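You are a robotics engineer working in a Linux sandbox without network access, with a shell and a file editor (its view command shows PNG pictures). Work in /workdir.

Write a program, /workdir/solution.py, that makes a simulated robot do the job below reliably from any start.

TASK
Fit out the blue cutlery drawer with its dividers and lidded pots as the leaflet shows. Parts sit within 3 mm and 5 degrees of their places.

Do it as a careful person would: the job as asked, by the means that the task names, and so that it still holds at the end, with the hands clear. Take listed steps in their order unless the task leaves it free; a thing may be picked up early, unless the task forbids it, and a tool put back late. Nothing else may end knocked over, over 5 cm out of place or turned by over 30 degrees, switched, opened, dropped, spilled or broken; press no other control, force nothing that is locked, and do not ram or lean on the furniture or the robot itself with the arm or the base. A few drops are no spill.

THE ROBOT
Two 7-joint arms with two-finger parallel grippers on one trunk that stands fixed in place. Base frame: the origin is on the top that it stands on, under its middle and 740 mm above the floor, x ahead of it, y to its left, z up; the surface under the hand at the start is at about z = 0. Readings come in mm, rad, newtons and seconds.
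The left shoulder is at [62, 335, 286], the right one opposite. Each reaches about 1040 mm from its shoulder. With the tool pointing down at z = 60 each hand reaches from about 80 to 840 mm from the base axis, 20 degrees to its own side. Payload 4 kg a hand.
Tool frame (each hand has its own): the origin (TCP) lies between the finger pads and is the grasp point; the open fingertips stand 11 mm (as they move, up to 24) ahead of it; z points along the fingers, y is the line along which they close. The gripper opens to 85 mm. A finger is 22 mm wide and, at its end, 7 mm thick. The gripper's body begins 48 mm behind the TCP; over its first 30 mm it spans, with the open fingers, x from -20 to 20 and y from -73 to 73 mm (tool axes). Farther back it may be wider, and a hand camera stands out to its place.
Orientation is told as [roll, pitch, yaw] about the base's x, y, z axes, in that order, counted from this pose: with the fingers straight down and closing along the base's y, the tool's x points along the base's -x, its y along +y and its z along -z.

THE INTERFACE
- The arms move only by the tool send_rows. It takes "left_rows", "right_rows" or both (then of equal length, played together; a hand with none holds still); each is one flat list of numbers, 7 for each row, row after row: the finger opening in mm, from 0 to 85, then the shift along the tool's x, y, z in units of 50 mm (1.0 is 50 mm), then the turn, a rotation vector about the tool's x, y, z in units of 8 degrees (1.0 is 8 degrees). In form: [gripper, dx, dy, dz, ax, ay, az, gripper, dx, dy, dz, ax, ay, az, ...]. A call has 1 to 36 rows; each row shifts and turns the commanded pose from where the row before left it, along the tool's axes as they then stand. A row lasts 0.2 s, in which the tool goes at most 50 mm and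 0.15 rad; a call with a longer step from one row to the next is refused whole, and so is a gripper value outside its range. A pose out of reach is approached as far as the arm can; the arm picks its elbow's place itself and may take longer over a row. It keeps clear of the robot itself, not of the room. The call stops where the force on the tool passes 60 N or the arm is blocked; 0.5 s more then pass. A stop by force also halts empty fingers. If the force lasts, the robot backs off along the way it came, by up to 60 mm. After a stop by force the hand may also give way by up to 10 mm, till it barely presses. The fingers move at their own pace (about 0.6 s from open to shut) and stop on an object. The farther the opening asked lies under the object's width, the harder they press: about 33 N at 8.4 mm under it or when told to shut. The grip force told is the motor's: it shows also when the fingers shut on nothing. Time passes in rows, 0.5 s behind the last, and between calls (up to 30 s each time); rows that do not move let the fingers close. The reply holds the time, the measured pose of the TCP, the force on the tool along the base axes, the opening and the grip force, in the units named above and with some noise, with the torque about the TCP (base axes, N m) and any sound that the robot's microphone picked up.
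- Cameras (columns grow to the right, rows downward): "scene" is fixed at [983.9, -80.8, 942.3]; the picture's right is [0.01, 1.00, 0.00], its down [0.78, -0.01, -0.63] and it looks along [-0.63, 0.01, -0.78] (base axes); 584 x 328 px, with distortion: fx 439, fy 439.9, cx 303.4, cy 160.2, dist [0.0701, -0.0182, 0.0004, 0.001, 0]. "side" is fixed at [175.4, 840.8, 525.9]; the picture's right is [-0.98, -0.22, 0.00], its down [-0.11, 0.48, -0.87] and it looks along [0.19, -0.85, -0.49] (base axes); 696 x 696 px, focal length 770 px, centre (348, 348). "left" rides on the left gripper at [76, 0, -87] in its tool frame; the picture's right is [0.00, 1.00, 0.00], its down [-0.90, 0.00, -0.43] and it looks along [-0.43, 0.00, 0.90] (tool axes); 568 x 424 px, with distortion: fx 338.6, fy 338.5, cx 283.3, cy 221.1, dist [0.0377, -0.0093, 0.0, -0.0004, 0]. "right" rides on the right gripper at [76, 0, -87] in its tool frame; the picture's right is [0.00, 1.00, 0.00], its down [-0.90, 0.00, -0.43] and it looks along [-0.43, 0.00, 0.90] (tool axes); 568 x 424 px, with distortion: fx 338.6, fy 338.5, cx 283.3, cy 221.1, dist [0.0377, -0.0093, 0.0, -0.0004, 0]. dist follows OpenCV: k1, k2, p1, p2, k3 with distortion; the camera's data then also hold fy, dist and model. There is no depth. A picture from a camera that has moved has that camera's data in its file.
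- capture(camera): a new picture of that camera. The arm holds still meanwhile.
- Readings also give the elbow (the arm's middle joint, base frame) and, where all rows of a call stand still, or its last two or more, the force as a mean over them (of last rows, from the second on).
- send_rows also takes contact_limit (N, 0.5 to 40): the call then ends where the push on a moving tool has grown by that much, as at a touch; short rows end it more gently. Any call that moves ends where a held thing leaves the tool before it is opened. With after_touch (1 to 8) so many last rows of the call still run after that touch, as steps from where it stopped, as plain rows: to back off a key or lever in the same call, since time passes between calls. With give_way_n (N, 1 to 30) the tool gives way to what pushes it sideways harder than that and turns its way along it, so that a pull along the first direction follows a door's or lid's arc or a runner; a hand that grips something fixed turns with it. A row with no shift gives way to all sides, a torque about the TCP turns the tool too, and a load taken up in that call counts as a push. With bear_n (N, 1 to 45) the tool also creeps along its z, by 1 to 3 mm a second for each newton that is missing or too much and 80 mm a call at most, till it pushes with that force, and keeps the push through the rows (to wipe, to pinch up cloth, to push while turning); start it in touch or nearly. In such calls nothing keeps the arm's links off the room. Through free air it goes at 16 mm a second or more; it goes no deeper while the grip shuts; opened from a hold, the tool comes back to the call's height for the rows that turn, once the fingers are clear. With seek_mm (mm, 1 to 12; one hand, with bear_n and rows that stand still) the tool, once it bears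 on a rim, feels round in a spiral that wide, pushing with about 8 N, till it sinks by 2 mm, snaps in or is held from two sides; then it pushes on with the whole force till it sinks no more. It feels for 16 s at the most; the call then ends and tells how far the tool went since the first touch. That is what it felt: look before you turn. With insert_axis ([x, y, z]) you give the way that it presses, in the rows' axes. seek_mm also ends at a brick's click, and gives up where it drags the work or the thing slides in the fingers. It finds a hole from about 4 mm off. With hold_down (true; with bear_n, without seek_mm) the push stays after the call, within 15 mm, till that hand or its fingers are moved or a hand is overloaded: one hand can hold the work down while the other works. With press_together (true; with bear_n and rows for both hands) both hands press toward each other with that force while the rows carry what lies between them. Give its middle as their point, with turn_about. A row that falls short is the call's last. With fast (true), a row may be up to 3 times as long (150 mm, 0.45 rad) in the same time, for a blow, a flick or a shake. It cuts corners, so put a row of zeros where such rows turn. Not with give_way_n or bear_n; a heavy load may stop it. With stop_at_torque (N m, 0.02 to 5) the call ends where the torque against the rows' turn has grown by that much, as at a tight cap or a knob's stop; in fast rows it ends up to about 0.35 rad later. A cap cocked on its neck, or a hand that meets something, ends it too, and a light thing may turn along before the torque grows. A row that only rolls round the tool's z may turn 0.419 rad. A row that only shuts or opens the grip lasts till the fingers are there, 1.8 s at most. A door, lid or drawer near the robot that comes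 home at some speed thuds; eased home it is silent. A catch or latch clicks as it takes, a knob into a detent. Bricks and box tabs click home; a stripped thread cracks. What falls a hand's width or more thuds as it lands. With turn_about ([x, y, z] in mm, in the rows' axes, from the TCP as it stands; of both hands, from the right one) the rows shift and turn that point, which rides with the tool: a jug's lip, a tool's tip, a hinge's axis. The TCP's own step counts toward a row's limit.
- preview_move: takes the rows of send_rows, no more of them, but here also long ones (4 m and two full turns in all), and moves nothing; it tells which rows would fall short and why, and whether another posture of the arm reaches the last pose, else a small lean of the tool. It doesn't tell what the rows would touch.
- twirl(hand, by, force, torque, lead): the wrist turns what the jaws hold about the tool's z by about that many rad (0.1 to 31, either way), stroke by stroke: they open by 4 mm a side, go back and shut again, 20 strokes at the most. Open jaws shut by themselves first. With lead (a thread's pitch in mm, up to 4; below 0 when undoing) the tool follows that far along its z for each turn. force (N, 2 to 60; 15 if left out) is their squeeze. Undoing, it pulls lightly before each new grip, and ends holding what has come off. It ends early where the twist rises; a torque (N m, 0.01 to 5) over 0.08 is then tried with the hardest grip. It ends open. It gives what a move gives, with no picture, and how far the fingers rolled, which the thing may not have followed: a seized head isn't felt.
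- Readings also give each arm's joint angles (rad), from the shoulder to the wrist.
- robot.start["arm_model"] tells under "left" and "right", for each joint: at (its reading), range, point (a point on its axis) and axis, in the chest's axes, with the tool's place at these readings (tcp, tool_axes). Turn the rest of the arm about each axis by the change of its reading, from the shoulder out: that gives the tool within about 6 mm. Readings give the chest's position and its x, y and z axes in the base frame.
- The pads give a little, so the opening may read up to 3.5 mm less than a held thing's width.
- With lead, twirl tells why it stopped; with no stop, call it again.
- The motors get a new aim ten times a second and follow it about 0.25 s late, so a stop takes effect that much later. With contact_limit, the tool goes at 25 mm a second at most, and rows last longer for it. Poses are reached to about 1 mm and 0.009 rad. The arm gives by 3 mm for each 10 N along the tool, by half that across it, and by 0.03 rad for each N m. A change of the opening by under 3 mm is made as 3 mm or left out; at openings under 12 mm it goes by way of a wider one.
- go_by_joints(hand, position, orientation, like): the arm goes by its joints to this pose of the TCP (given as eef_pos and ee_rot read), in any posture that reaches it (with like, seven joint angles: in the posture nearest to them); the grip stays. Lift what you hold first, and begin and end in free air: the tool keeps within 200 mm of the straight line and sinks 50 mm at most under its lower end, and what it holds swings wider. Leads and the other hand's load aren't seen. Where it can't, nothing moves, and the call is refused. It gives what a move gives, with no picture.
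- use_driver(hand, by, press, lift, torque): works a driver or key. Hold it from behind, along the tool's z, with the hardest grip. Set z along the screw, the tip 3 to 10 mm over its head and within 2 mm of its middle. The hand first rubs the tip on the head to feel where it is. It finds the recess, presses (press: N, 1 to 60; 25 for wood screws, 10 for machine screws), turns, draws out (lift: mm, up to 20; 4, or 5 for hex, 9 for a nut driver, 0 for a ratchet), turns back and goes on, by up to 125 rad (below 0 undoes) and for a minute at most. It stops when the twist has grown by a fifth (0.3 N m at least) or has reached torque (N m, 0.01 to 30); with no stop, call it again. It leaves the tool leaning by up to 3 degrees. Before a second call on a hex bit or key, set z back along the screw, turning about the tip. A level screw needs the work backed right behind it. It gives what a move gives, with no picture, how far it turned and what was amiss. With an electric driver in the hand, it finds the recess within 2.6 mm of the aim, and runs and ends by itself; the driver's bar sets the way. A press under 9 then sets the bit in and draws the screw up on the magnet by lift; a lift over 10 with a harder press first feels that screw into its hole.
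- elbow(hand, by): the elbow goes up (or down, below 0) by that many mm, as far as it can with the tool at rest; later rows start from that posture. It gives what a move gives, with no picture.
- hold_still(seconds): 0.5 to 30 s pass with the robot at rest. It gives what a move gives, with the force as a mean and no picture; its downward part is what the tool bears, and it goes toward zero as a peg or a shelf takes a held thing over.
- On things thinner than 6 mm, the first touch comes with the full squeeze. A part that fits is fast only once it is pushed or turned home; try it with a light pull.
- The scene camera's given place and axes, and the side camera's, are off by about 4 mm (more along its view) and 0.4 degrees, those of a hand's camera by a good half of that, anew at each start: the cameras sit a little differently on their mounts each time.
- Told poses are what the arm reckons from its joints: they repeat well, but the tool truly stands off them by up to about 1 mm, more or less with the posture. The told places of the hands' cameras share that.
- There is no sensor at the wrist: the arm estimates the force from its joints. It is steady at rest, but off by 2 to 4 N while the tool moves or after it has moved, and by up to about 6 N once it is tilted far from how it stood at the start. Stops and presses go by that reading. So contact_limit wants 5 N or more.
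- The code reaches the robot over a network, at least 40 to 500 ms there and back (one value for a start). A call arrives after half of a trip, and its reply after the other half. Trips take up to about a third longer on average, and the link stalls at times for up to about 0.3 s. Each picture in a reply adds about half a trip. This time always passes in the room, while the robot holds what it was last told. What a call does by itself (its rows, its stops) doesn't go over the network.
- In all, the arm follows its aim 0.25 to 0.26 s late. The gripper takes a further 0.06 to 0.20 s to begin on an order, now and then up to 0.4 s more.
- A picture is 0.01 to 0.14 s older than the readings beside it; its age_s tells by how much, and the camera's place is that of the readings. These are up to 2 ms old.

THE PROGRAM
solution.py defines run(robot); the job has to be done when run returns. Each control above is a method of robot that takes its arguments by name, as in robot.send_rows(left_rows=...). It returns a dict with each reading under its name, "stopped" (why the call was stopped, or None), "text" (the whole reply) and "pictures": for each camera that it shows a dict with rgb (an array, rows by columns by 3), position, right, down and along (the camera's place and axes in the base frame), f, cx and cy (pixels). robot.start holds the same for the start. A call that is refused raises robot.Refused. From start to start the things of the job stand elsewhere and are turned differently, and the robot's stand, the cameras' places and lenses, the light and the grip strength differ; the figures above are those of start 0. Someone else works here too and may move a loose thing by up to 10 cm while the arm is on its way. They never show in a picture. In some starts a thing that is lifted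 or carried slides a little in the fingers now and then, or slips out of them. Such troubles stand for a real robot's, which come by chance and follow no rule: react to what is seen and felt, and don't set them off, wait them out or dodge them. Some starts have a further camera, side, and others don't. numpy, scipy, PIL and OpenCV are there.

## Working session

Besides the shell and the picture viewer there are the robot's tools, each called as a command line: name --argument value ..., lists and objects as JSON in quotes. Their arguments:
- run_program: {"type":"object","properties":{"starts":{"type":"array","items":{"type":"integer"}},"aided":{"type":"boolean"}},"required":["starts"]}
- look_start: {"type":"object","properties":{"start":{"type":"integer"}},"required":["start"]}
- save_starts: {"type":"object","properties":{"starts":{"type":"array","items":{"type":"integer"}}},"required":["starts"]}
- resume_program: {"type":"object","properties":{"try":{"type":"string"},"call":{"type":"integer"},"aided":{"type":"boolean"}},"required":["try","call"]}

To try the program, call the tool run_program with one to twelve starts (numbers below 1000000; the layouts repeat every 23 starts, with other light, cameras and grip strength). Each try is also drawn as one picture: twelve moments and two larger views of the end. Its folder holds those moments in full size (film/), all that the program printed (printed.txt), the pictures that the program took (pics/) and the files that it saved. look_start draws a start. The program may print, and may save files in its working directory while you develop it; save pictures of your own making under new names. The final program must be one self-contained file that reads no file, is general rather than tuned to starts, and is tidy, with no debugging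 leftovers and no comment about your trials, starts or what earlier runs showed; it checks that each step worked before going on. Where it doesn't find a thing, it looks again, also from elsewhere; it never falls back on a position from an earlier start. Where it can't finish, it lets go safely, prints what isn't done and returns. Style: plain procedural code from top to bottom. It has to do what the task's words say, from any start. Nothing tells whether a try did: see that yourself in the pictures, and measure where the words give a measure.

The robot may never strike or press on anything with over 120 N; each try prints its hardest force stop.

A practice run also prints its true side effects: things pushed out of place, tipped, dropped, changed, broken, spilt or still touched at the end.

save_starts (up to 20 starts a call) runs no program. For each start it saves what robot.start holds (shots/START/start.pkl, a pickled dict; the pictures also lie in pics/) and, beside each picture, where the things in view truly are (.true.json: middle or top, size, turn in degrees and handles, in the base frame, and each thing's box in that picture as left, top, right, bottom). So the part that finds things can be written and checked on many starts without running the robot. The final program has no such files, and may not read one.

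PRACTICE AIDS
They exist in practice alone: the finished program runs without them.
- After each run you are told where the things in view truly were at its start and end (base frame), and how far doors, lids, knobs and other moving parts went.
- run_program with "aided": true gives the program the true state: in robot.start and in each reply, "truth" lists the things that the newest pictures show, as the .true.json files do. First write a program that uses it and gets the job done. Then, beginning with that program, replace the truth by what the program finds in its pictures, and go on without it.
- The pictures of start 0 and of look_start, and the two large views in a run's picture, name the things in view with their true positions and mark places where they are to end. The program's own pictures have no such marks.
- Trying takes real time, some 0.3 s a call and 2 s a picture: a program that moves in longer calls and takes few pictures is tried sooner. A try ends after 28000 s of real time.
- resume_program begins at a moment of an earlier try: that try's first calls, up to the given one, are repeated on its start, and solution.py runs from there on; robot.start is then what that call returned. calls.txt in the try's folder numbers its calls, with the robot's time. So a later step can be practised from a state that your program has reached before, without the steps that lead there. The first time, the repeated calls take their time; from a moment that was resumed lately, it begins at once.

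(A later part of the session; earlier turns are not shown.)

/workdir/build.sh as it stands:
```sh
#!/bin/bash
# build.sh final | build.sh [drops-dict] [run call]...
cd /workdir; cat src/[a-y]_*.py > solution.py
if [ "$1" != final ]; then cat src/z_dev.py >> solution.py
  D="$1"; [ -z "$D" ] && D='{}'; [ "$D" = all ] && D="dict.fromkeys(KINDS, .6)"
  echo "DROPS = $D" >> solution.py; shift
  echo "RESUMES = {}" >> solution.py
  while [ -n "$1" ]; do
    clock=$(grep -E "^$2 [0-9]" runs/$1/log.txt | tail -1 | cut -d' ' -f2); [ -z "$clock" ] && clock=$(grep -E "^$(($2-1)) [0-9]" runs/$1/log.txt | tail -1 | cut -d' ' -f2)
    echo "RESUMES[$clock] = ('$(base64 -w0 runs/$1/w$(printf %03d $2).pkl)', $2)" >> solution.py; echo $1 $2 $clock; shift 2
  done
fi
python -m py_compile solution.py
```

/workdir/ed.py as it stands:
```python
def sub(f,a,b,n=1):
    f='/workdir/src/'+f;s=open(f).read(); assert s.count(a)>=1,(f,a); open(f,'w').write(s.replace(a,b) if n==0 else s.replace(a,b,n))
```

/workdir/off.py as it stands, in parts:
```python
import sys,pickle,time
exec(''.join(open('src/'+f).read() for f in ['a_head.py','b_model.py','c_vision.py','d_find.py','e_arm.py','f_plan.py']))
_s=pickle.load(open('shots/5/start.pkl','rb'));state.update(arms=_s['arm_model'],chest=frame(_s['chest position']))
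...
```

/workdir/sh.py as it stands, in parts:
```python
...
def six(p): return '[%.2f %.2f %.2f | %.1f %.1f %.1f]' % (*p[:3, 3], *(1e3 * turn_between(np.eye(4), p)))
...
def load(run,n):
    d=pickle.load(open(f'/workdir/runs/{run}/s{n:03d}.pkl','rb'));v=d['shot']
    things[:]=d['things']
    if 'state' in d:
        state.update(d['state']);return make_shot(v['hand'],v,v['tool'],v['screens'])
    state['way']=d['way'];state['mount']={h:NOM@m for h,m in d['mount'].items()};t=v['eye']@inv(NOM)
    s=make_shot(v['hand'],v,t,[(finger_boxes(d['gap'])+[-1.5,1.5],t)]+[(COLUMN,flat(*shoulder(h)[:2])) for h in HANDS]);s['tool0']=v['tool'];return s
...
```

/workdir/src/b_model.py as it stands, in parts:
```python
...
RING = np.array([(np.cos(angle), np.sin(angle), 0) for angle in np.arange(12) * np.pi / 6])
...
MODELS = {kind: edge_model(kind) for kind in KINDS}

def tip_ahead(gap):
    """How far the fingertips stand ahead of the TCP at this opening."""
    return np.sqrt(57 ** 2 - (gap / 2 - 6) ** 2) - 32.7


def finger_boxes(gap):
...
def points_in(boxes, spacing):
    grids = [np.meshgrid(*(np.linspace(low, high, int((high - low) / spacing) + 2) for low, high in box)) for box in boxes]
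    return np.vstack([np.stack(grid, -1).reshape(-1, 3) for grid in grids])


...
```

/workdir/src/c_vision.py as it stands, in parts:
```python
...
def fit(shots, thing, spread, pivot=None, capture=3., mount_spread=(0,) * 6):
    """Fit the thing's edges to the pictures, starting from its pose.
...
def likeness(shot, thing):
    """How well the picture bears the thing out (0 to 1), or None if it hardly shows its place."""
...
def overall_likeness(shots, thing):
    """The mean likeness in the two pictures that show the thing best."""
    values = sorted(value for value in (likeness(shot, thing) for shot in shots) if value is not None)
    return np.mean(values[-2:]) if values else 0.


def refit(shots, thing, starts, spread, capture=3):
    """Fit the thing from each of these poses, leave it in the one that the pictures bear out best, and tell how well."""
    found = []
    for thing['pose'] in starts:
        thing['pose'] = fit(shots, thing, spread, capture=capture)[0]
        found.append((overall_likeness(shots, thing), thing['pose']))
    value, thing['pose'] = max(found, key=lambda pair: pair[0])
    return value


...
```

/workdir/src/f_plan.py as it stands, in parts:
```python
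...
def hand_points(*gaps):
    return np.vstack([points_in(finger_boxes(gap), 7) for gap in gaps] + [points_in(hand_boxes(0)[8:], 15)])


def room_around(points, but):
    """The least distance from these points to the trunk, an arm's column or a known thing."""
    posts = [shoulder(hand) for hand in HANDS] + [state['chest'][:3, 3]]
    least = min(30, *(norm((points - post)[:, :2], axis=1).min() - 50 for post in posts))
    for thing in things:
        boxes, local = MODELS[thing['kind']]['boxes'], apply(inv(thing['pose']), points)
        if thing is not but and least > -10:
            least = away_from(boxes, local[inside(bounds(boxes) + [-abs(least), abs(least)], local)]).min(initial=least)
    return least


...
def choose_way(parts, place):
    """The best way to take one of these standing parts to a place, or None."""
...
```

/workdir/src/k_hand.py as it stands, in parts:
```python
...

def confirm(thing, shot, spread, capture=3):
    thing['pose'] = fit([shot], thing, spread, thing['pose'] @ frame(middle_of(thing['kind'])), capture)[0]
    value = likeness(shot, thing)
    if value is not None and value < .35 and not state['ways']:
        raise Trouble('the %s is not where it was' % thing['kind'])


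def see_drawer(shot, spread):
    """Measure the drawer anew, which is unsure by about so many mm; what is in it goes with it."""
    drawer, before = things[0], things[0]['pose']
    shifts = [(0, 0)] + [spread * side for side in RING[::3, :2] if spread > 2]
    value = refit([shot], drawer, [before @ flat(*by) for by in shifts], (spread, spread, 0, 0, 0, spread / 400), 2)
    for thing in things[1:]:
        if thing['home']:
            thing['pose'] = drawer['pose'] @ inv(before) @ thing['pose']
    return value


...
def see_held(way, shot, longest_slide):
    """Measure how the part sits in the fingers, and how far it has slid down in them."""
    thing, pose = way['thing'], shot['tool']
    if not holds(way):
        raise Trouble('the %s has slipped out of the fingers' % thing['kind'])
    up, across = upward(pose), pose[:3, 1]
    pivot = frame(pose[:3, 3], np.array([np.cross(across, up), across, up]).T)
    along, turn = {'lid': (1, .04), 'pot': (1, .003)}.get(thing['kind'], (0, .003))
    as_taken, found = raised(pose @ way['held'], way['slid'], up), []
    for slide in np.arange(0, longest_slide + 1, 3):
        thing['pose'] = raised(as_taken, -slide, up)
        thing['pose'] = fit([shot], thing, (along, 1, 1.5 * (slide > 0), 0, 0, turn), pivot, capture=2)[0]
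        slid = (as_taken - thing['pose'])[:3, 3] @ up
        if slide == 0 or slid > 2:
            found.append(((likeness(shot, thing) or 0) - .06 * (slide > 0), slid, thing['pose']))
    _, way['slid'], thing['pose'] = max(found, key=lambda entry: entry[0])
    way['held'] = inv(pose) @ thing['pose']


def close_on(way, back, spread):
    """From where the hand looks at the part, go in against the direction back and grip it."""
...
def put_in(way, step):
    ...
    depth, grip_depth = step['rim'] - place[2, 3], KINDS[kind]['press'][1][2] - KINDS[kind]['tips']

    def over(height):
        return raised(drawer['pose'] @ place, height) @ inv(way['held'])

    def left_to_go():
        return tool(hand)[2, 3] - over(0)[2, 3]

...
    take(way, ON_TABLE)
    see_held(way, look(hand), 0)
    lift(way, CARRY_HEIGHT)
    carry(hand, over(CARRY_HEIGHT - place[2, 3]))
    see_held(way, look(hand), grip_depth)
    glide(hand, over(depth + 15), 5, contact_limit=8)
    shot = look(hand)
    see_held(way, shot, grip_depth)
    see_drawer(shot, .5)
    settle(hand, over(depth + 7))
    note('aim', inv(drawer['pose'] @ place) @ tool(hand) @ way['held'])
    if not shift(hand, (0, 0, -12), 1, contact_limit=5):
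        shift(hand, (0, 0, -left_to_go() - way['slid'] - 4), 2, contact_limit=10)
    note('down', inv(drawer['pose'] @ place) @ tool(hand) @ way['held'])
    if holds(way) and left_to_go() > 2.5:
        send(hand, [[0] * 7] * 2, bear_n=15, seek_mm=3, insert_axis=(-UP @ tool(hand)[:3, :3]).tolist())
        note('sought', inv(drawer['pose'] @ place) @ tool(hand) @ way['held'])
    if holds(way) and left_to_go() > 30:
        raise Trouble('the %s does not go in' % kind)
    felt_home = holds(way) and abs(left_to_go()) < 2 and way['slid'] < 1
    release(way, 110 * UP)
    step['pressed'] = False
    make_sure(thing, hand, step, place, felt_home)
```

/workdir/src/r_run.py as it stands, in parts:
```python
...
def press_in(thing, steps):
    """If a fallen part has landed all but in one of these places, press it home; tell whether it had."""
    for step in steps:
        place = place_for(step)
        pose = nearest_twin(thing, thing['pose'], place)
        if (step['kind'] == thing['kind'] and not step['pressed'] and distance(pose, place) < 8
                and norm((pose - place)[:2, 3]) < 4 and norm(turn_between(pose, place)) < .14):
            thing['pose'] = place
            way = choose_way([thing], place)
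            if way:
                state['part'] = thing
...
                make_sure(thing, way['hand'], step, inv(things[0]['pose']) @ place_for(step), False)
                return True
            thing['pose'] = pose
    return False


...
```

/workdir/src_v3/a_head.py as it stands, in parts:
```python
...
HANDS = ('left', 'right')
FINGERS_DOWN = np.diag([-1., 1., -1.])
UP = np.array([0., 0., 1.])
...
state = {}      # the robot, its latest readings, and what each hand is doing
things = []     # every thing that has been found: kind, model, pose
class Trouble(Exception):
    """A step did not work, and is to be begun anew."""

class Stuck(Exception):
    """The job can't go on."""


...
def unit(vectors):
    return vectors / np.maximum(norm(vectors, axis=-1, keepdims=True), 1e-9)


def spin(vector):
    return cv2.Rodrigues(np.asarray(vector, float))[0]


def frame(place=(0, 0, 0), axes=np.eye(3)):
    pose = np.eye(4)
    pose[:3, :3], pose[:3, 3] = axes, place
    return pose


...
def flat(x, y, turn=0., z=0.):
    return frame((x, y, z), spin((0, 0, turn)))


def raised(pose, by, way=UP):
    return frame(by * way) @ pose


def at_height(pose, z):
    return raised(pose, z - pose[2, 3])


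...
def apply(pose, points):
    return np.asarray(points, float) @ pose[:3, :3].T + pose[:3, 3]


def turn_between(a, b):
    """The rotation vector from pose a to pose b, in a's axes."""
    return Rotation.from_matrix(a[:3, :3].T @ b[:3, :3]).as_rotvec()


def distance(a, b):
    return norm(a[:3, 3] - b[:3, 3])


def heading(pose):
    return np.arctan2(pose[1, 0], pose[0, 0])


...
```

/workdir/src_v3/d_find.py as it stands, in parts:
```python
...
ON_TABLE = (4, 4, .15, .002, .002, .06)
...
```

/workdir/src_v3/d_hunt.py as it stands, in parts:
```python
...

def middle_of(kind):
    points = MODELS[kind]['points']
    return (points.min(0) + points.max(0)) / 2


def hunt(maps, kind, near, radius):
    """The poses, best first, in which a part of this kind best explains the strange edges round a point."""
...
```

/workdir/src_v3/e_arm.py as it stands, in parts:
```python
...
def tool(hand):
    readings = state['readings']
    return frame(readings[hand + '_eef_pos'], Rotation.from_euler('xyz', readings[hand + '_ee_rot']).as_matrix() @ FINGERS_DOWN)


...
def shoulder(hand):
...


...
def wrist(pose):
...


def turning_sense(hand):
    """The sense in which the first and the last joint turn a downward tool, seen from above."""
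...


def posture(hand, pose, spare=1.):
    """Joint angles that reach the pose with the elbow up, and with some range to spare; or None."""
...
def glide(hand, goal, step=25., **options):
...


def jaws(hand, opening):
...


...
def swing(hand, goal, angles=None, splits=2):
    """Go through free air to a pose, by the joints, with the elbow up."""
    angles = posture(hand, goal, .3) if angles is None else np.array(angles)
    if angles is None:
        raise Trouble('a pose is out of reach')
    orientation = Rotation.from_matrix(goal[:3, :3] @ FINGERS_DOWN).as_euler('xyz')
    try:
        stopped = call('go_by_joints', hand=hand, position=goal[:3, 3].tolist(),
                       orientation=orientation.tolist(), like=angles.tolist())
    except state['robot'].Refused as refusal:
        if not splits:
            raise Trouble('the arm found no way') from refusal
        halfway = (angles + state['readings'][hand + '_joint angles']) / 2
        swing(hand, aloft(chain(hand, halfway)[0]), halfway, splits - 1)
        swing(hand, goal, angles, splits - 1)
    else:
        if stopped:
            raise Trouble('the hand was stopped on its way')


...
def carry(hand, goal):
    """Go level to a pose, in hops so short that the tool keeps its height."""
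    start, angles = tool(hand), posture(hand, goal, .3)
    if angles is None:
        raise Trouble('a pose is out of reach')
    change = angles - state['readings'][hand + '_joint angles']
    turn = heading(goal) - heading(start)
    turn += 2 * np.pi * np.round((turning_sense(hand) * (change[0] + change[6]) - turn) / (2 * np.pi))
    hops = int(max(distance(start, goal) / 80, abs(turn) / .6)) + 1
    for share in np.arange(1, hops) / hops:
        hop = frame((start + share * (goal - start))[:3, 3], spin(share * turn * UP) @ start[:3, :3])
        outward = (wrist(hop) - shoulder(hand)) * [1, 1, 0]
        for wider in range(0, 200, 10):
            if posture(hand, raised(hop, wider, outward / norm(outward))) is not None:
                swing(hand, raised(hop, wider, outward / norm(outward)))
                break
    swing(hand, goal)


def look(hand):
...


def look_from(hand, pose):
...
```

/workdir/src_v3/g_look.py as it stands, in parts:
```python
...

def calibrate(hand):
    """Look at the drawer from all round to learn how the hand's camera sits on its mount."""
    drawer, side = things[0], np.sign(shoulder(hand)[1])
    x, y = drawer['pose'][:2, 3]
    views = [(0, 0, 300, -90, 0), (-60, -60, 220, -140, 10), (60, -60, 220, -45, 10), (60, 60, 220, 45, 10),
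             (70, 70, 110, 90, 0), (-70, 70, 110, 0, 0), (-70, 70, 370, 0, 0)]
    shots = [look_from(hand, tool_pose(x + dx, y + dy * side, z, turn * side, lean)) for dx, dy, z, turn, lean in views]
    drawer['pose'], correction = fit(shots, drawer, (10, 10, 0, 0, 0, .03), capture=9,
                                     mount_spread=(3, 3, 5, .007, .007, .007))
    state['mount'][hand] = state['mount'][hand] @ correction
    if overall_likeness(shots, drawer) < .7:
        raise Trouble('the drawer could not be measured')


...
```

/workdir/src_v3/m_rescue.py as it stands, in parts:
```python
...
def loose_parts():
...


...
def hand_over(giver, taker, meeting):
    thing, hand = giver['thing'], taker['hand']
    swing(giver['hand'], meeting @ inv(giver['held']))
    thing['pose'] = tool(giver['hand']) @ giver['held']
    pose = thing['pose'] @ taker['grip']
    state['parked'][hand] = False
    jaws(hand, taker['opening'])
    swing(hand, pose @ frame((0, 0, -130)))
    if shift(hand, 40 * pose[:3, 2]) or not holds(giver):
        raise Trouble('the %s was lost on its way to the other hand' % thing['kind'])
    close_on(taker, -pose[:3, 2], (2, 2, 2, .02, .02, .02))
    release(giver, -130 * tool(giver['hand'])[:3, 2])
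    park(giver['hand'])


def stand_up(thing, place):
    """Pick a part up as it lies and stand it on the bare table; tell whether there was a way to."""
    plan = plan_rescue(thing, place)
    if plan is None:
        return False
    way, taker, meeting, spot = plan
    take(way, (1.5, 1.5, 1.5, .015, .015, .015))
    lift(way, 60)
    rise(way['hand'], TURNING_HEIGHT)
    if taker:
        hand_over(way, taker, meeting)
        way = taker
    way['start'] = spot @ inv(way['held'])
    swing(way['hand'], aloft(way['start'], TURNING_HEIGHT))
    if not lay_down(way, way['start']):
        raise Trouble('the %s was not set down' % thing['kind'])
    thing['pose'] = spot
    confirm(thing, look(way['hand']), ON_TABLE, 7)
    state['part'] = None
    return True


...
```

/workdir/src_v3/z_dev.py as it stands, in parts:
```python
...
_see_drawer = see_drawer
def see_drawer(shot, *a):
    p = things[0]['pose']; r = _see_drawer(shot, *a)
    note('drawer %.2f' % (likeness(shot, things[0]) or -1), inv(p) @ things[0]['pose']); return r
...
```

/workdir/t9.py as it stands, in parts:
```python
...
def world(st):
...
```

View /workdir/pics/a.png

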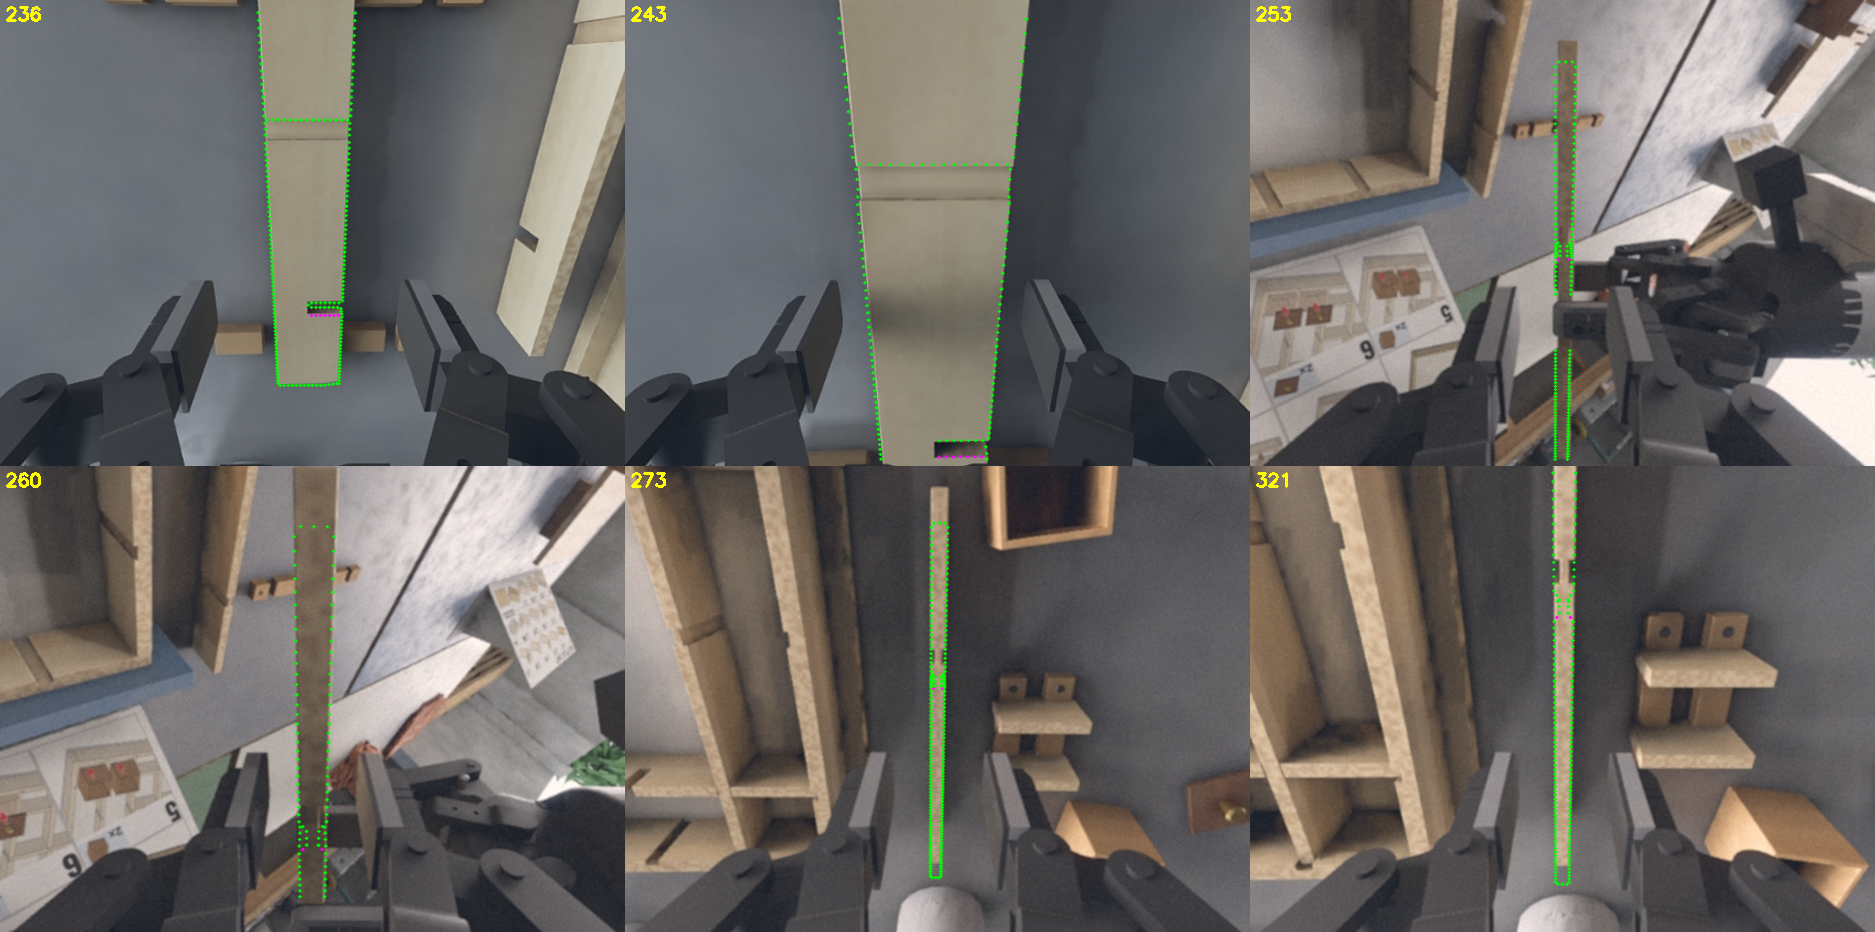

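```bash
cd /workdir; cat > /tmp/e3.py <<'E'
from ed import sub
sub('c_vision.py','''    """Fit the thing from each of these poses, leave it in the one that the pictures bear out best, and tell how well."""
    found = []
    for thing['pose'] in starts:
        thing['pose'] = fit(shots, thing, spread, capture=capture)[0]
        found.append((overall_likeness(shots, thing), thing['pose']))
    value, thing['pose'] = max(found, key=lambda pair: pair[0])
    return value
''','''    """Fit the thing from its pose and from these others, and keep the first fit unless another is clearly better.

    Tells how well the pictures bear out the pose that is kept.
    """
    found = []
    for start in [thing['pose'], *starts]:
        thing['pose'] = start
        thing['pose'] = fit(shots, thing, spread, start @ frame(middle_of(thing['kind'])), capture)[0]
        found.append((overall_likeness(shots, thing) - .04 * bool(found), thing['pose']))
    thing['pose'] = max(found, key=lambda pair: pair[0])[1]
    return overall_likeness(shots, thing)
''')
sub('d_hunt.py','''def middle_of(kind):
    points = MODELS[kind]['points']
    return (points.min(0) + points.max(0)) / 2


''','')
sub('b_model.py','''def tip_ahead(gap):''','''def middle_of(kind):
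    points = MODELS[kind]['points']
    return (points.min(0) + points.max(0)) / 2


def tip_ahead(gap):''')
sub('k_hand.py','''def confirm(thing, shot, spread, capture=3):
    thing['pose'] = fit([shot], thing, spread, thing['pose'] @ frame(middle_of(thing['kind'])), capture)[0]
    value = likeness(shot, thing)
''','''def confirm(thing, shot, spread, starts=()):
    """Measure a part anew from near by, and make sure that it still is there."""
    refit([shot], thing, starts, spread)
    value = likeness(shot, thing)
''')
sub('k_hand.py','''    """Measure the drawer anew, which is unsure by about so many mm; what is in it goes with it."""
    drawer, before = things[0], things[0]['pose']
    shifts = [(0, 0)] + [spread * side for side in RING[::3, :2] if spread > 2]
    value = refit([shot], drawer, [before @ flat(*by) for by in shifts], (spread, spread, 0, 0, 0, spread / 400), 2)
    for thing in things[1:]:
        if thing['home']:
            thing['pose'] = drawer['pose'] @ inv(before) @ thing['pose']
    return value
''','''    """Measure the drawer anew, whose place is unsure by about so many mm, and tell how well it is seen."""
    before = things[0]['pose']
    starts = [before @ frame(spread * side) for side in RING[::3] if spread > 2]
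    value = refit([shot], things[0], starts, (spread, spread, 0, 0, 0, spread / 400), 2)
    follow_drawer(before)
    return value


def look_over(hand, pose):
    """Measure the drawer from over the place where the hand is to work, or else from all round."""
    if see_drawer(look_from(hand, raised(pose, 150)), 2.5) < .5:
        calibrate(hand)
        see_drawer(look_from(hand, raised(pose, 150)), 2.5)
''')
sub('k_hand.py',"    see_drawer(look_from(hand, raised(way['goal'] @ way['grip'], 150)), 2.5)\n","    look_over(hand, way['goal'] @ way['grip'])\n")
sub('r_run.py',"""                see_drawer(look_from(way['hand'], raised(place @ way['grip'], 110)), 2.5)
""","""                look_over(way['hand'], place @ way['grip'])
""")
sub('g_look.py','''def calibrate(hand):
    """Look at the drawer from all round to learn how the hand's camera sits on its mount."""
    drawer, side = things[0], np.sign(shoulder(hand)[1])
    x, y = drawer['pose'][:2, 3]
''','''def follow_drawer(before):
    """Move what is in the drawer as the drawer has been moved from this pose."""
    for thing in things[1:]:
        if thing['home']:
            thing['pose'] = things[0]['pose'] @ inv(before) @ thing['pose']


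def calibrate(hand):
    """Look at the drawer from all round, to measure it and to learn how the hand's camera sits on its mount."""
    drawer, before, side = things[0], things[0]['pose'], np.sign(shoulder(hand)[1])
    x, y = before[:2, 3]
    jaws(hand, 85)
''')
sub('g_look.py','''    if overall_likeness(shots, drawer) < .7:
        raise Trouble('the drawer could not be measured')''','''    follow_drawer(before)
    if overall_likeness(shots, drawer) < .7:
        raise Stuck('the drawer could not be measured')''')
# held check
sub('k_hand.py','''    """Measure how the part sits in the fingers, and how far it has slid down in them."""''','''    """Measure how the part sits in the fingers and how far it has slid down in them, and tell how well it is seen."""''')
sub('k_hand.py','''    _, way['slid'], thing['pose'] = max(found, key=lambda entry: entry[0])
    way['held'] = inv(pose) @ thing['pose']
''','''    value, way['slid'], thing['pose'] = max(found, key=lambda entry: entry[0])
    way['held'] = inv(pose) @ thing['pose']
    return value
''')
sub('k_hand.py','''    see_held(way, look(hand), grip_depth)
    glide(hand, over(depth + 15), 5, contact_limit=8)''','''    if see_held(way, look(hand), grip_depth) < .4:
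        state['failed'].append(way['start'])
        raise Trouble('the %s sits askew in the fingers' % kind)
    glide(hand, over(depth + 15), 5, contact_limit=8)''')
sub('k_hand.py',"left_to_go() > 30:","left_to_go() > 20:")
# hand-over and standing up
sub('m_rescue.py','''    close_on(taker, -pose[:3, 2], (2, 2, 2, .02, .02, .02))''','''    pads = tool(giver['hand'])[:3, :3:2]
    slid = [frame(pads @ by) @ thing['pose'] for by in itertools.product(range(-15, 16, 5), repeat=2)]
    refit([look(name) for name in HANDS], thing, slid, (2, 2, 2, .015, .015, .015))
    close_on(taker, -pose[:3, 2], (1.5, 1.5, 1.5, .005, .005, .005))''')
sub('m_rescue.py',"confirm(thing, look(way['hand']), ON_TABLE, 7)","confirm(thing, look(way['hand']), ON_TABLE, [spot @ flat(x, y) for x in range(-20, 21, 5) for y in (-6, 0, 6)])")
# carrying
sub('a_head.py','''class Stuck(Exception):''','''class NoWay(Trouble):
    """The arm did not move, as it can't get where it was sent."""


class Stuck(Exception):''')
sub('e_arm.py',"""    if angles is None:
        raise Trouble('a pose is out of reach')
    orientation""","""    if angles is None:
        raise NoWay('a pose is out of reach')
    orientation""")
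sub('e_arm.py',"raise Trouble('the arm found no way')","raise NoWay('the arm found no way')")
sub('e_arm.py',"""    if angles is None:
        raise Trouble('a pose is out of reach')
    change""","""    if angles is None:
        raise NoWay('a pose is out of reach')
    change""")
sub('e_arm.py','''    """Go level to a pose, in hops so short that the tool keeps its height."""''','''    """Go level to a pose, in hops so short that the tool keeps its height, and round the arm's column."""''')
sub('e_arm.py','''        outward = (wrist(hop) - shoulder(hand)) * [1, 1, 0]
        for wider in range(0, 200, 10):
            if posture(hand, raised(hop, wider, outward / norm(outward))) is not None:
                swing(hand, raised(hop, wider, outward / norm(outward)))
                break
''','''        outward = unit((wrist(hop) + hop[:3, 3] - 2 * shoulder(hand)) * [1, 1, 0])
        for wider in range(0, 200, 10):
            pose = raised(hop, wider, outward)
            if room_by_posts(apply(pose, hand_points(57))) > 15 and posture(hand, pose) is not None:
                with contextlib.suppress(NoWay):
                    swing(hand, pose, splits=0)
                    break
''')
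sub('f_plan.py','''def room_around(points, but):
    """The least distance from these points to the trunk, an arm's column or a known thing."""
    posts = [shoulder(hand) for hand in HANDS] + [state['chest'][:3, 3]]
    least = min(30, *(norm((points - post)[:, :2], axis=1).min() - 50 for post in posts))
''','''def room_by_posts(points):
    """The least distance from these points to the trunk or an arm's column."""
    posts = [shoulder(hand) for hand in HANDS] + [state['chest'][:3, 3]]
    return min(norm((points - post)[:, :2], axis=1).min() - 50 for post in posts)


def room_around(points, but):
    """The least distance from these points to the robot's posts or a known thing, up to 30 mm."""
    least = min(30, room_by_posts(points))
''')
sub('z_dev.py',"def see_drawer(shot, *a):","def see_drawer(shot, *a):")
E
PYTHONPATH=. python /tmp/e3.py; cat > t39.py <<'E'
from sh import *
import sh
from t9 import world,steps
# simulate carry hops on all layouts
log=[]
def swing(hand,goal,angles=None,splits=2):
    a=posture(hand,goal,.3);assert a is not None
    log.append((goal,room_by_posts(apply(goal,hand_points(57)))));setp(hand,goal,a)
def setp(hand,p,a):
    state['readings']={hand+'_eef_pos':p[:3,3],hand+'_ee_rot':Rotation.from_matrix(p[:3,:3]@FINGERS_DOWN).as_euler('xyz'),hand+'_joint angles':a}
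sh.swing=swing
for st in range(23):
    world(st);out=[]
    for s in steps:
        parts=[t for t in loose_parts() if t['kind']==s['kind']]
        w=choose_way(parts,things[0]['pose']@s['place']);h=w['hand']
        a=raised(w['thing']['pose']@w['grip'],96);b=at_height(w['goal'],96)@w['grip']
        setp(h,a,posture(h,a));log[:]=[(a,room_by_posts(apply(a,hand_points(57))))];carry(h,b)
        d=[distance(p[0],q[0]) for p,q in zip(log,log[1:])];tn=[norm(turn_between(p[0],q[0])) for p,q in zip(log,log[1:])]
        if s['kind'] in('pot','lid','short divider'): out.append('%s %d %.0f %.1f r%.0f'%(s['kind'][:2],len(d),max(d),max(tn),min(p[1] for p in log)))
        w['thing'].update(pose=w['goal'],home=s)
    print(st,' | '.join(out))
E
python t39.py
```

```text
0 sh 6 68 0.5 r135 | sh 5 71 0.0 r85 | po 6 70 0.3 r125 | po 6 79 0.2 r112 | li 4 74 0.2 r125 | li 5 68 0.3 r146
1 sh 6 68 0.5 r135 | sh 5 71 0.0 r85 | po 5 70 0.4 r125 | po 5 73 0.2 r140 | li 5 79 0.4 r125 | li 7 74 0.2 r145
2 sh 6 69 0.5 r135 | sh 5 71 0.0 r85 | po 4 79 0.6 r125 | po 5 78 0.3 r139 | li 6 73 0.3 r125 | li 3 56 0.4 r2
3 sh 6 68 0.0 r86 | sh 5 71 0.0 r39 | po 5 79 0.4 r63 | po 5 67 0.3 r58 | li 5 66 0.1 r82 | li 3 108 1.1 r25
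4 sh 6 68 0.5 r135 | sh 5 71 0.0 r85 | po 6 72 0.5 r65 | po 4 69 0.5 r60 | li 6 70 0.3 r121 | li 6 72 0.1 r146
5 sh 6 68 0.5 r135 | sh 5 71 0.0 r85 | po 8 73 0.3 r125 | po 5 61 0.6 r35 | li 6 76 0.2 r125 | li 3 56 0.4 r44
6 sh 6 68 0.0 r136 | sh 5 71 0.0 r86 | po 4 79 0.4 r112 | po 6 71 0.3 r133 | li 7 71 0.2 r112 | li 4 77 0.1 r125
7 sh 6 68 0.0 r86 | sh 5 71 0.0 r39 | po 6 74 0.4 r63 | po 4 73 0.5 r83 | li 5 77 0.3 r63 | li 7 70 0.1 r98
8 sh 6 68 0.0 r86 | sh 5 71 0.0 r39 | po 5 65 0.2 r63 | po 5 71 0.3 r91 | li 8 71 0.2 r63 | li 2 185 1.0 r45
9 sh 6 68 0.5 r143 | sh 6 60 0.5 r98 | po 5 68 0.3 r148 | po 4 68 0.4 r56 | li 6 84 0.2 r100 | li 6 79 0.2 r128
10 sh 6 68 0.5 r135 | sh 5 71 0.0 r85 | po 5 68 0.3 r125 | po 6 72 0.2 r122 | li 6 88 0.3 r105 | li 3 72 0.2 r71
11 sh 6 68 0.5 r143 | sh 6 60 0.5 r98 | po 5 77 0.4 r147 | po 6 73 0.3 r102 | li 5 74 0.4 r113 | li 2 73 0.4 r37
12 sh 6 68 0.0 r86 | sh 5 71 0.0 r39 | po 4 71 0.3 r63 | po 4 79 0.5 r72 | li 6 72 0.3 r63 | li 6 75 0.0 r98
13 sh 6 68 0.0 r86 | sh 5 71 0.0 r39 | po 6 71 0.2 r63 | po 3 61 0.0 r-4 | li 7 78 0.4 r63 | li 5 72 0.3 r18
14 sh 6 68 0.5 r135 | sh 5 71 0.0 r85 | po 6 71 0.2 r125 | po 3 43 0.4 r16 | li 5 66 0.3 r141 | li 4 71 0.4 r103
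15 sh 6 68 0.0 r86 | sh 5 71 0.0 r39 | po 4 65 0.4 r63 | po 5 76 0.1 r91 | li 7 88 0.4 r63 | li 5 70 0.2 r87
16 sh 6 70 0.0 r85 | sh 6 58 0.5 r135 | po 4 72 0.4 r125 | po 6 71 0.3 r140 | li 5 79 0.3 r125 | li 5 71 0.4 r146
17 sh 6 68 0.5 r135 | sh 5 71 0.0 r85 | po 5 71 0.3 r125 | po 6 70 0.3 r140 | li 7 70 0.1 r140 | li 2 76 0.4 r47
18 sh 6 68 0.5 r135 | sh 5 71 0.0 r85 | po 6 71 0.3 r125 | po 6 68 0.5 r140 | li 5 70 0.1 r125 | li 4 66 0.3 r78
19 sh 6 70 0.0 r86 | sh 5 68 0.0 r136 | po 4 76 0.3 r112 | po 5 67 0.3 r99 | li 7 77 0.1 r132 | li 2 74 0.0 r13
20 sh 6 70 0.0 r85 | sh 6 57 0.5 r135 | po 5 64 0.4 r125 | po 4 78 0.5 r102 | li 7 73 0.4 r107 | li 4 72 0.5 r64
21 sh 6 68 0.0 r86 | sh 5 71 0.0 r39 | po 7 74 0.2 r63 | po 2 71 0.1 r-12 | li 5 66 0.0 r82 | li 5 76 0.3 r87
22 sh 6 68 0.0 r136 | sh 5 71 0.0 r86 | po 6 75 0.4 r112 | po 2 70 0.0 r13 | li 6 68 0.2 r112 | li 4 70 0.4 r103
```

```bash
cd /workdir; cat > t40.py <<'E'
from sh import *
from t9 import world,steps
for st in (3,8,13):
    world(st)
    for s in steps:
        parts=[t for t in loose_parts() if t['kind']==s['kind']]
        w=choose_way(parts,things[0]['pose']@s['place']);hand=w['hand']
        start=raised(w['thing']['pose']@w['grip'],96);goal=at_height(w['goal'],96)@w['grip']
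        w['thing'].update(pose=w['goal'],home=s)
    print(st,start[:3,3],start[:3,2],goal[:3,3],goal[:3,2],shoulder(hand))
    change=posture(hand,goal,.3)-posture(hand,start)
    turn = heading(goal) - heading(start)
    turn += 2 * np.pi * np.round((turning_sense(hand) * (change[0] + change[6]) - turn) / (2 * np.pi))
    hops = int(max(distance(start, goal) / 80, abs(turn) / .6)) + 1
    for share in np.arange(1, hops) / hops:
        hop = frame((start + share * (goal - start))[:3, 3], spin(share * turn * UP) @ start[:3, :3])
        outward = unit((wrist(hop) + hop[:3, 3] - 2 * shoulder(hand)) * [1, 1, 0])
        print(hop[:3,3],wrist(hop),outward,[(round(room_by_posts(apply(raised(hop,k,outward), hand_points(57)))),posture(hand,raised(hop,k,outward)) is not None) for k in range(0,200,20)])
E
python t40.py
```

```text
3 [  17.12 -224.36  134.91] [ 0.46 -0.27 -0.85] [ 194.45 -100.    134.91] [-0.49 -0.2  -0.85] [  60.  -330.   285.9]
[  61.45 -193.27  134.91] [-15.04 -47.89 397.8 ] [-0.17  0.98 -0.  ] [(-43, True), (-49, True), (-45, True), (-47, True), (-47, True), (-49, True), (-49, True), (-48, True), (-49, True), (-49, True)]
[ 105.78 -162.18  134.91] [117.24   1.7  397.8 ] [ 0.2   0.98 -0.  ] [(25, True), (28, True), (21, True), (10, True), (4, True), (5, True), (8, True), (11, True), (13, True), (20, True)]
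[ 150.12 -131.09  134.91] [246.1    2.23 397.8 ] [ 0.46  0.89 -0.  ] [(74, True), (71, True), (70, True), (72, True), (77, True), (86, True), (96, True), (109, True), (122, True), (137, True)]
8 [ -13.68 -235.41  135.09] [ 0.39 -0.27 -0.88] [189.1  -96.01 135.09] [-0.18 -0.43 -0.88] [  60.  -330.   285.9]
[  37.02 -200.56  135.09] [-48.53 -82.82 408.8 ] [-0.33  0.94 -0.  ] [(-4, True), (-10, True), (-16, True), (-21, True), (-30, True), (-36, True), (-42, True), (-50, True), (-49, True), (-47, True)]
[  87.71 -165.71  135.09] [ 46.38 -26.17 408.8 ] [ 0.03  1.   -0.  ] [(-45, True), (-48, True), (-42, True), (-36, True), (-32, True), (-26, True), (-37, True), (-44, True), (-38, True), (-32, True)]
[ 138.41 -130.86  135.09] [146.02  14.48 408.8 ] [ 0.29  0.96 -0.  ] [(47, True), (39, True), (35, True), (35, True), (39, True), (44, True), (49, True), (54, True), (63, True), (74, True)]
13 [ 126.87 -424.12  135.09] [-0.22  0.41 -0.88] [ 193.49 -100.4   135.09] [-0.43 -0.18 -0.88] [  60.  -330.   285.9]
[ 140.19 -359.38  135.09] [ 243.64 -461.75  408.8 ] [ 0.85 -0.52 -0.  ] [(9, True), (28, True), (48, True), (68, True), (88, True), (108, True), (128, True), (148, True), (168, True), (188, True)]
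[ 153.52 -294.63  135.09] [ 282.14 -362.73  408.8 ] [ 1.    0.01 -0.  ] [(12, True), (31, True), (51, True), (71, True), (90, True), (110, True), (129, True), (149, True), (169, True), (189, True)]
[ 166.84 -229.89  135.09] [ 309.65 -257.91  408.8 ] [ 0.9   0.43 -0.  ] [(45, True), (64, True), (84, True), (104, True), (124, True), (144, True), (164, True), (184, True), (204, True), (224, True)]
[ 180.16 -165.14  135.09] [ 324.98 -150.69  408.8 ] [ 0.75  0.67 -0.  ] [(105, True), (125, True), (145, True), (165, True), (181, True), (191, True), (203, True), (215, True), (228, True), (242, True)]
```

```bash
cd /workdir; cat > /tmp/e4.py <<'E'
from ed import sub
sub('e_arm.py','''            if room_by_posts(apply(pose, hand_points(57))) > 15 and posture(hand, pose) is not None:''','''            points = apply(pose, hand_points(57))
            if room_by_posts(points[points[:, 2] < 300]) > 15 and posture(hand, pose) is not None:''')
E
PYTHONPATH=. python /tmp/e4.py; python t39.py | cut -d'|' -f3-; cat > t41.py <<'E'
from sh import *
run='022_start101'
s=load(run,253);th=state['part'];g=state['ways'][0];p0=th['pose'];tg=p0@inv(g['held'])
pads=tg[:3,:3:2];t0=time.time()
v=refit([s],th,[frame(pads @ by) @ p0 for by in itertools.product(range(-15, 16, 5), repeat=2)],(2,2,2,.015,.015,.015));print(v,six(inv(p0)@th['pose']),time.time()-t0)
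s=load(run,273);th=state['part'];p0=th['pose'];state['ways']=[]
confirm(th,s,ON_TABLE,[p0 @ flat(x, y) for x in range(-20, 21, 5) for y in (-6, 0, 6)]);print(likeness(s,th),six(inv(p0)@th['pose']))
E
python t41.py
```

```text
 po 6 70 0.3 r125 | po 6 79 0.2 r112 | li 4 74 0.2 r125 | li 5 68 0.3 r146
 po 5 70 0.4 r125 | po 5 73 0.2 r140 | li 5 79 0.4 r125 | li 7 74 0.2 r145
 po 4 79 0.6 r125 | po 5 78 0.3 r139 | li 6 73 0.3 r125 | li 3 56 0.4 r2
 po 5 79 0.4 r63 | po 5 67 0.3 r58 | li 5 66 0.1 r82 | li 3 108 1.1 r25
 po 6 72 0.5 r65 | po 4 69 0.5 r60 | li 6 70 0.3 r121 | li 6 72 0.1 r146
 po 8 73 0.3 r125 | po 5 61 0.6 r35 | li 6 76 0.2 r125 | li 3 56 0.4 r44
 po 4 79 0.4 r112 | po 6 71 0.3 r133 | li 7 71 0.2 r112 | li 4 77 0.1 r125
 po 6 74 0.4 r63 | po 4 73 0.5 r83 | li 5 77 0.3 r63 | li 7 70 0.1 r98
 po 5 65 0.2 r63 | po 5 71 0.3 r91 | li 8 71 0.2 r63 | li 2 185 1.0 r45
 po 5 68 0.3 r148 | po 4 68 0.4 r56 | li 6 84 0.2 r100 | li 6 79 0.2 r128
 po 5 68 0.3 r125 | po 6 72 0.2 r122 | li 6 88 0.3 r105 | li 3 72 0.2 r71
 po 5 77 0.4 r147 | po 6 73 0.3 r102 | li 5 74 0.4 r113 | li 2 73 0.4 r37
 po 4 71 0.3 r63 | po 4 79 0.5 r72 | li 6 72 0.3 r63 | li 6 75 0.0 r98
 po 6 71 0.2 r63 | po 3 61 0.0 r-4 | li 7 78 0.4 r63 | li 5 72 0.3 r18
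 po 6 71 0.2 r125 | po 3 43 0.4 r16 | li 5 66 0.3 r141 | li 4 71 0.4 r103
 po 4 65 0.4 r63 | po 5 76 0.1 r91 | li 7 88 0.4 r63 | li 5 70 0.2 r87
 po 4 72 0.4 r125 | po 6 71 0.3 r140 | li 5 79 0.3 r125 | li 5 71 0.4 r146
 po 5 71 0.3 r125 | po 6 70 0.3 r140 | li 7 70 0.1 r140 | li 2 76 0.4 r47
 po 6 71 0.3 r125 | po 6 68 0.5 r140 | li 5 70 0.1 r125 | li 4 66 0.3 r78
 po 4 76 0.3 r112 | po 5 67 0.3 r99 | li 7 77 0.1 r132 | li 2 74 0.0 r13
 po 5 64 0.4 r125 | po 4 78 0.5 r102 | li 7 73 0.4 r107 | li 4 72 0.5 r64
 po 7 74 0.2 r63 | po 2 71 0.1 r-12 | li 5 66 0.0 r82 | li 5 76 0.3 r87
 po 6 75 0.4 r112 | po 2 70 0.0 r13 | li 6 68 0.2 r112 | li 4 70 0.4 r103
0.8476158484711672 [8.08 -1.37 -2.61 | 0.2 2.7 4.5] 1.1762759685516357
0.9079318642029779 [16.95 0.08 0.01 | -0.1 -1.1 1.1]
```

```bash
cd /workdir; cat > /tmp/e4.py <<'E'
from ed import sub
sub('e_arm.py','''            points = apply(pose, hand_points(57))
            if room_by_posts(points[points[:, 2] < 300]) > 15 and posture(hand, pose) is not None:''','''            if room_by_posts(apply(pose, points_in(finger_boxes(57), 10))) > 20 and posture(hand, pose) is not None:''')
E
PYTHONPATH=. python /tmp/e4.py; python t39.py | cut -d'|' -f3- | awk '{printf "%s  ##  ", $0; if (NR%2==0) print ""}'; ./build.sh; echo
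```

```text
 po 6 70 0.3 r125 | po 6 79 0.2 r112 | li 4 74 0.2 r125 | li 5 68 0.3 r146  ##   po 5 70 0.4 r125 | po 5 73 0.2 r140 | li 5 79 0.4 r125 | li 7 74 0.2 r145  ##  
 po 4 79 0.6 r125 | po 5 78 0.3 r139 | li 6 73 0.3 r125 | li 3 56 0.4 r2  ##   po 5 79 0.4 r63 | po 5 67 0.3 r58 | li 5 66 0.1 r82 | li 4 54 0.6 r-43  ##  
 po 6 72 0.5 r65 | po 4 69 0.5 r60 | li 6 70 0.3 r121 | li 6 72 0.1 r146  ##   po 8 73 0.3 r125 | po 5 61 0.6 r35 | li 6 76 0.2 r125 | li 3 56 0.4 r44  ##  
 po 4 79 0.4 r112 | po 6 71 0.3 r133 | li 7 71 0.2 r112 | li 4 77 0.1 r125  ##   po 6 74 0.4 r63 | po 4 73 0.5 r83 | li 5 77 0.3 r63 | li 7 70 0.1 r98  ##  
 po 5 65 0.2 r63 | po 5 71 0.3 r91 | li 8 71 0.2 r63 | li 4 62 0.3 r-45  ##   po 5 68 0.3 r148 | po 4 68 0.4 r56 | li 6 84 0.2 r100 | li 6 79 0.2 r128  ##  
 po 5 68 0.3 r125 | po 6 72 0.2 r122 | li 6 88 0.3 r105 | li 3 72 0.2 r71  ##   po 5 77 0.4 r147 | po 6 73 0.3 r102 | li 5 74 0.4 r113 | li 2 73 0.4 r37  ##  
 po 4 71 0.3 r63 | po 4 79 0.5 r72 | li 6 72 0.3 r63 | li 6 75 0.0 r98  ##   po 6 71 0.2 r63 | po 3 61 0.0 r-4 | li 7 78 0.4 r63 | li 5 76 0.3 r21  ##  
 po 6 71 0.2 r125 | po 3 43 0.4 r16 | li 5 66 0.3 r141 | li 4 71 0.4 r103  ##   po 4 65 0.4 r63 | po 5 76 0.1 r91 | li 7 88 0.4 r63 | li 5 70 0.2 r87  ##  
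 po 4 72 0.4 r125 | po 6 71 0.3 r140 | li 5 79 0.3 r125 | li 5 71 0.4 r146  ##   po 5 71 0.3 r125 | po 6 70 0.3 r140 | li 7 70 0.1 r140 | li 2 76 0.4 r47  ##  
 po 6 71 0.3 r125 | po 6 68 0.5 r140 | li 5 70 0.1 r125 | li 4 66 0.3 r78  ##   po 4 76 0.3 r112 | po 5 67 0.3 r99 | li 7 77 0.1 r132 | li 2 74 0.0 r13  ##  
 po 5 64 0.4 r125 | po 4 78 0.5 r102 | li 7 73 0.4 r107 | li 4 72 0.5 r64  ##   po 7 74 0.2 r63 | po 2 71 0.1 r-12 | li 5 66 0.0 r82 | li 5 76 0.3 r87  ##  
 po 6 75 0.4 r112 | po 2 70 0.0 r13 | li 6 68 0.2 r112 | li 4 70 0.4 r103  ##  
```

```bash
cd /workdir; grep -h -A1 "## final" runs/01[6-9]*/log.txt runs/02[01]*/log.txt | grep TRUE | grep -E "lid|pot" | cut -c1-230 | head -20; grep -n "note(" src/[a-y]*.py
```

```text
  ## TRUE {'name': 'beech pot', 'centre': [186.0, -34.0, 41.0], 'size': [57.0, 57.0, 64.0], 'yaw': 0.0, 'tilt': 0, 'foot_top_z': [9.0, 73.0]} mine [185.72 -34.24  40.  ] x [ 0. -1.  0.] up [0. 0. 1.]
  ## TRUE {'name': 'beech pot', 'centre': [185.0, -103.0, 41.0], 'size': [57.0, 57.0, 64.0], 'yaw': -180.0, 'tilt': 0, 'foot_top_z': [9.0, 73.0]} mine [ 184.57 -103.59   40.  ] x [1.   0.01 0.  ] up [0. 0. 1.]
  ## TRUE {'name': 'beech pot', 'centre': [185.0, -34.0, 41.0], 'size': [57.0, 57.0, 64.0], 'yaw': 91.0, 'tilt': 0, 'foot_top_z': [9.0, 73.0]} mine [184.95 -33.37  40.  ] x [1.   0.01 0.  ] up [0. 0. 1.]
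  ## TRUE {'name': 'beech pot', 'centre': [183.0, -103.0, 41.0], 'size': [57.0, 57.0, 64.0], 'yaw': 90.0, 'tilt': 0, 'foot_top_z': [9.0, 73.0]} mine [ 183.21 -103.     40.  ] x [ 0.01 -1.    0.  ] up [0. 0. 1.]
  ## TRUE {'name': 'walnut lid', 'centre': [185.0, -33.0, 80.0], 'size': [57.0, 57.0, 26.0], 'yaw': 90.0, 'tilt': 0, 'foot_top_z': [67.0, 93.0]} mine [185.14 -32.58  80.  ] x [-1.   -0.01  0.  ] up [0. 0. 1.]
  ## TRUE {'name': 'beech pot', 'centre': [235.0, -134.0, 41.0], 'size': [57.0, 57.0, 64.0], 'yaw': 90.0, 'tilt': 0, 'foot_top_z': [9.0, 73.0]} mine [ 235.69 -133.43   40.  ] x [-0. -1.  0.] up [0. 0. 1.]
  ## TRUE {'name': 'beech pot', 'centre': [236.0, -203.0, 41.0], 'size': [57.0, 57.0, 64.0], 'yaw': 90.0, 'tilt': 0, 'foot_top_z': [9.0, 73.0]} mine [ 235.92 -203.15   40.  ] x [ 0. -1.  0.] up [0. 0. 1.]
  ## TRUE {'name': 'walnut lid', 'centre': [235.0, -133.0, 80.0], 'size': [57.0, 57.0, 26.0], 'yaw': 90.0, 'tilt': 0, 'foot_top_z': [67.0, 93.0]} mine [ 235.36 -132.75   80.  ] x [-1. -0.  0.] up [0. 0. 1.]
  ## TRUE {'name': 'walnut lid', 'centre': [236.0, -134.0, 80.0], 'size': [57.0, 57.0, 26.0], 'yaw': 0.0, 'tilt': 0, 'foot_top_z': [67.0, 93.0]} mine [ 235.68 -133.5    80.  ] x [0. 1. 0.] up [0. 0. 1.]
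  ## TRUE {'name': 'walnut lid', 'centre': [235.0, -204.0, 80.0], 'size': [57.0, 57.0, 26.0], 'yaw': 90.0, 'tilt': 0, 'foot_top_z': [67.0, 93.0]} mine [ 234.95 -204.6    80.  ] x [ 0. -1.  0.] up [0. 0. 1.]
  ## TRUE {'name': 'beech pot', 'centre': [236.0, -84.0, 41.0], 'size': [57.0, 57.0, 64.0], 'yaw': -180.0, 'tilt': 0, 'foot_top_z': [9.0, 73.0]} mine [235.94 -83.59  40.  ] x [-1. -0.  0.] up [0. 0. 1.]
  ## TRUE {'name': 'beech pot', 'centre': [236.0, -152.0, 41.0], 'size': [57.0, 57.0, 64.0], 'yaw': 180.0, 'tilt': 0, 'foot_top_z': [9.0, 73.0]} mine [ 235.94 -153.     40.  ] x [-1.  0.  0.] up [0. 0. 1.]
  ## TRUE {'name': 'walnut lid', 'centre': [237.0, -83.0, 80.0], 'size': [57.0, 57.0, 26.0], 'yaw': 90.0, 'tilt': 0, 'foot_top_z': [67.0, 93.0]} mine [236.61 -83.09  80.  ] x [-1.  0.  0.] up [0. 0. 1.]
  ## TRUE {'name': 'walnut lid', 'centre': [237.0, -154.0, 80.0], 'size': [57.0, 57.0, 26.0], 'yaw': -90.0, 'tilt': 0, 'foot_top_z': [67.0, 93.0]} mine [ 237.08 -153.23   80.  ] x [ 1. -0.  0.] up [0. 0. 1.]
src/k_hand.py:117:        note('press', inv(goal) @ tool(hand))
src/k_hand.py:135:    note('final', inv(drawer['pose'] @ place) @ thing['pose'])
src/k_hand.py:164:    note('aim', inv(drawer['pose'] @ place) @ tool(hand) @ way['held'])
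src/k_hand.py:167:    note('down', inv(drawer['pose'] @ place) @ tool(hand) @ way['held'])
src/k_hand.py:170:        note('sought', inv(drawer['pose'] @ place) @ tool(hand) @ way['held'])
src/m_rescue.py:55:        note('far %.2f' % (overall_likeness(far, thing) if thing else -1), thing and thing['pose'])
src/m_rescue.py:62:        note('close %.2f room %.1f' % (overall_likeness(close, thing), room_of(thing)), thing['pose'])
src/m_rescue.py:262:                note('drag %s' % move, tool(hand))
```

```bash
cd /workdir; cat > t42.py <<'E'
from sh import *
import re
R={}
for f in sorted(glob.glob('runs/%s*/log.txt'%sys.argv[1])):
    run=f.split('/')[1];T=open(f).read();out=[]
    for n in re.findall(r'(\d+) look \w+\n  ## drawer .*\n  ## confirm .*\n  ## final',T):
        s=load(run,int(n));th=state['part']
        if th['kind'] not in('pot','lid'): continue
        see_drawer(s,1);state['ways']=[];confirm(th,s,(1,1,0,0,0,.015))
        d=inv(things[0]['pose'])@th['pose'];e=(d-th['home']['place'])[:2,3];a=(np.degrees(heading(d))+45)%90-45
        out.append('%s%s %5.1f %5.1f %4.1f'%(th['kind'][0],s['hand'][0].upper(),*e,a));R.setdefault((th['kind'],th['home']['place'][1,3]),[]).append(e)
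    print(run[-4:],' | '.join(out))
for k,v in R.items(): print(k,np.mean(v,0),np.std(v,0),norm(v,axis=1).max())
E
python t42.py 022
```

```text
Traceback (most recent call last):
  File "/workdir/t42.py", line 10, in <module>
    d=inv(things[0]['pose'])@th['pose'];e=(d-th['home']['place'])[:2,3];a=(np.degrees(heading(d))+45)%90-45
                                             ~~~~~~~~~~^^^^^^^^^
TypeError: 'bool' object is not subscriptable
```

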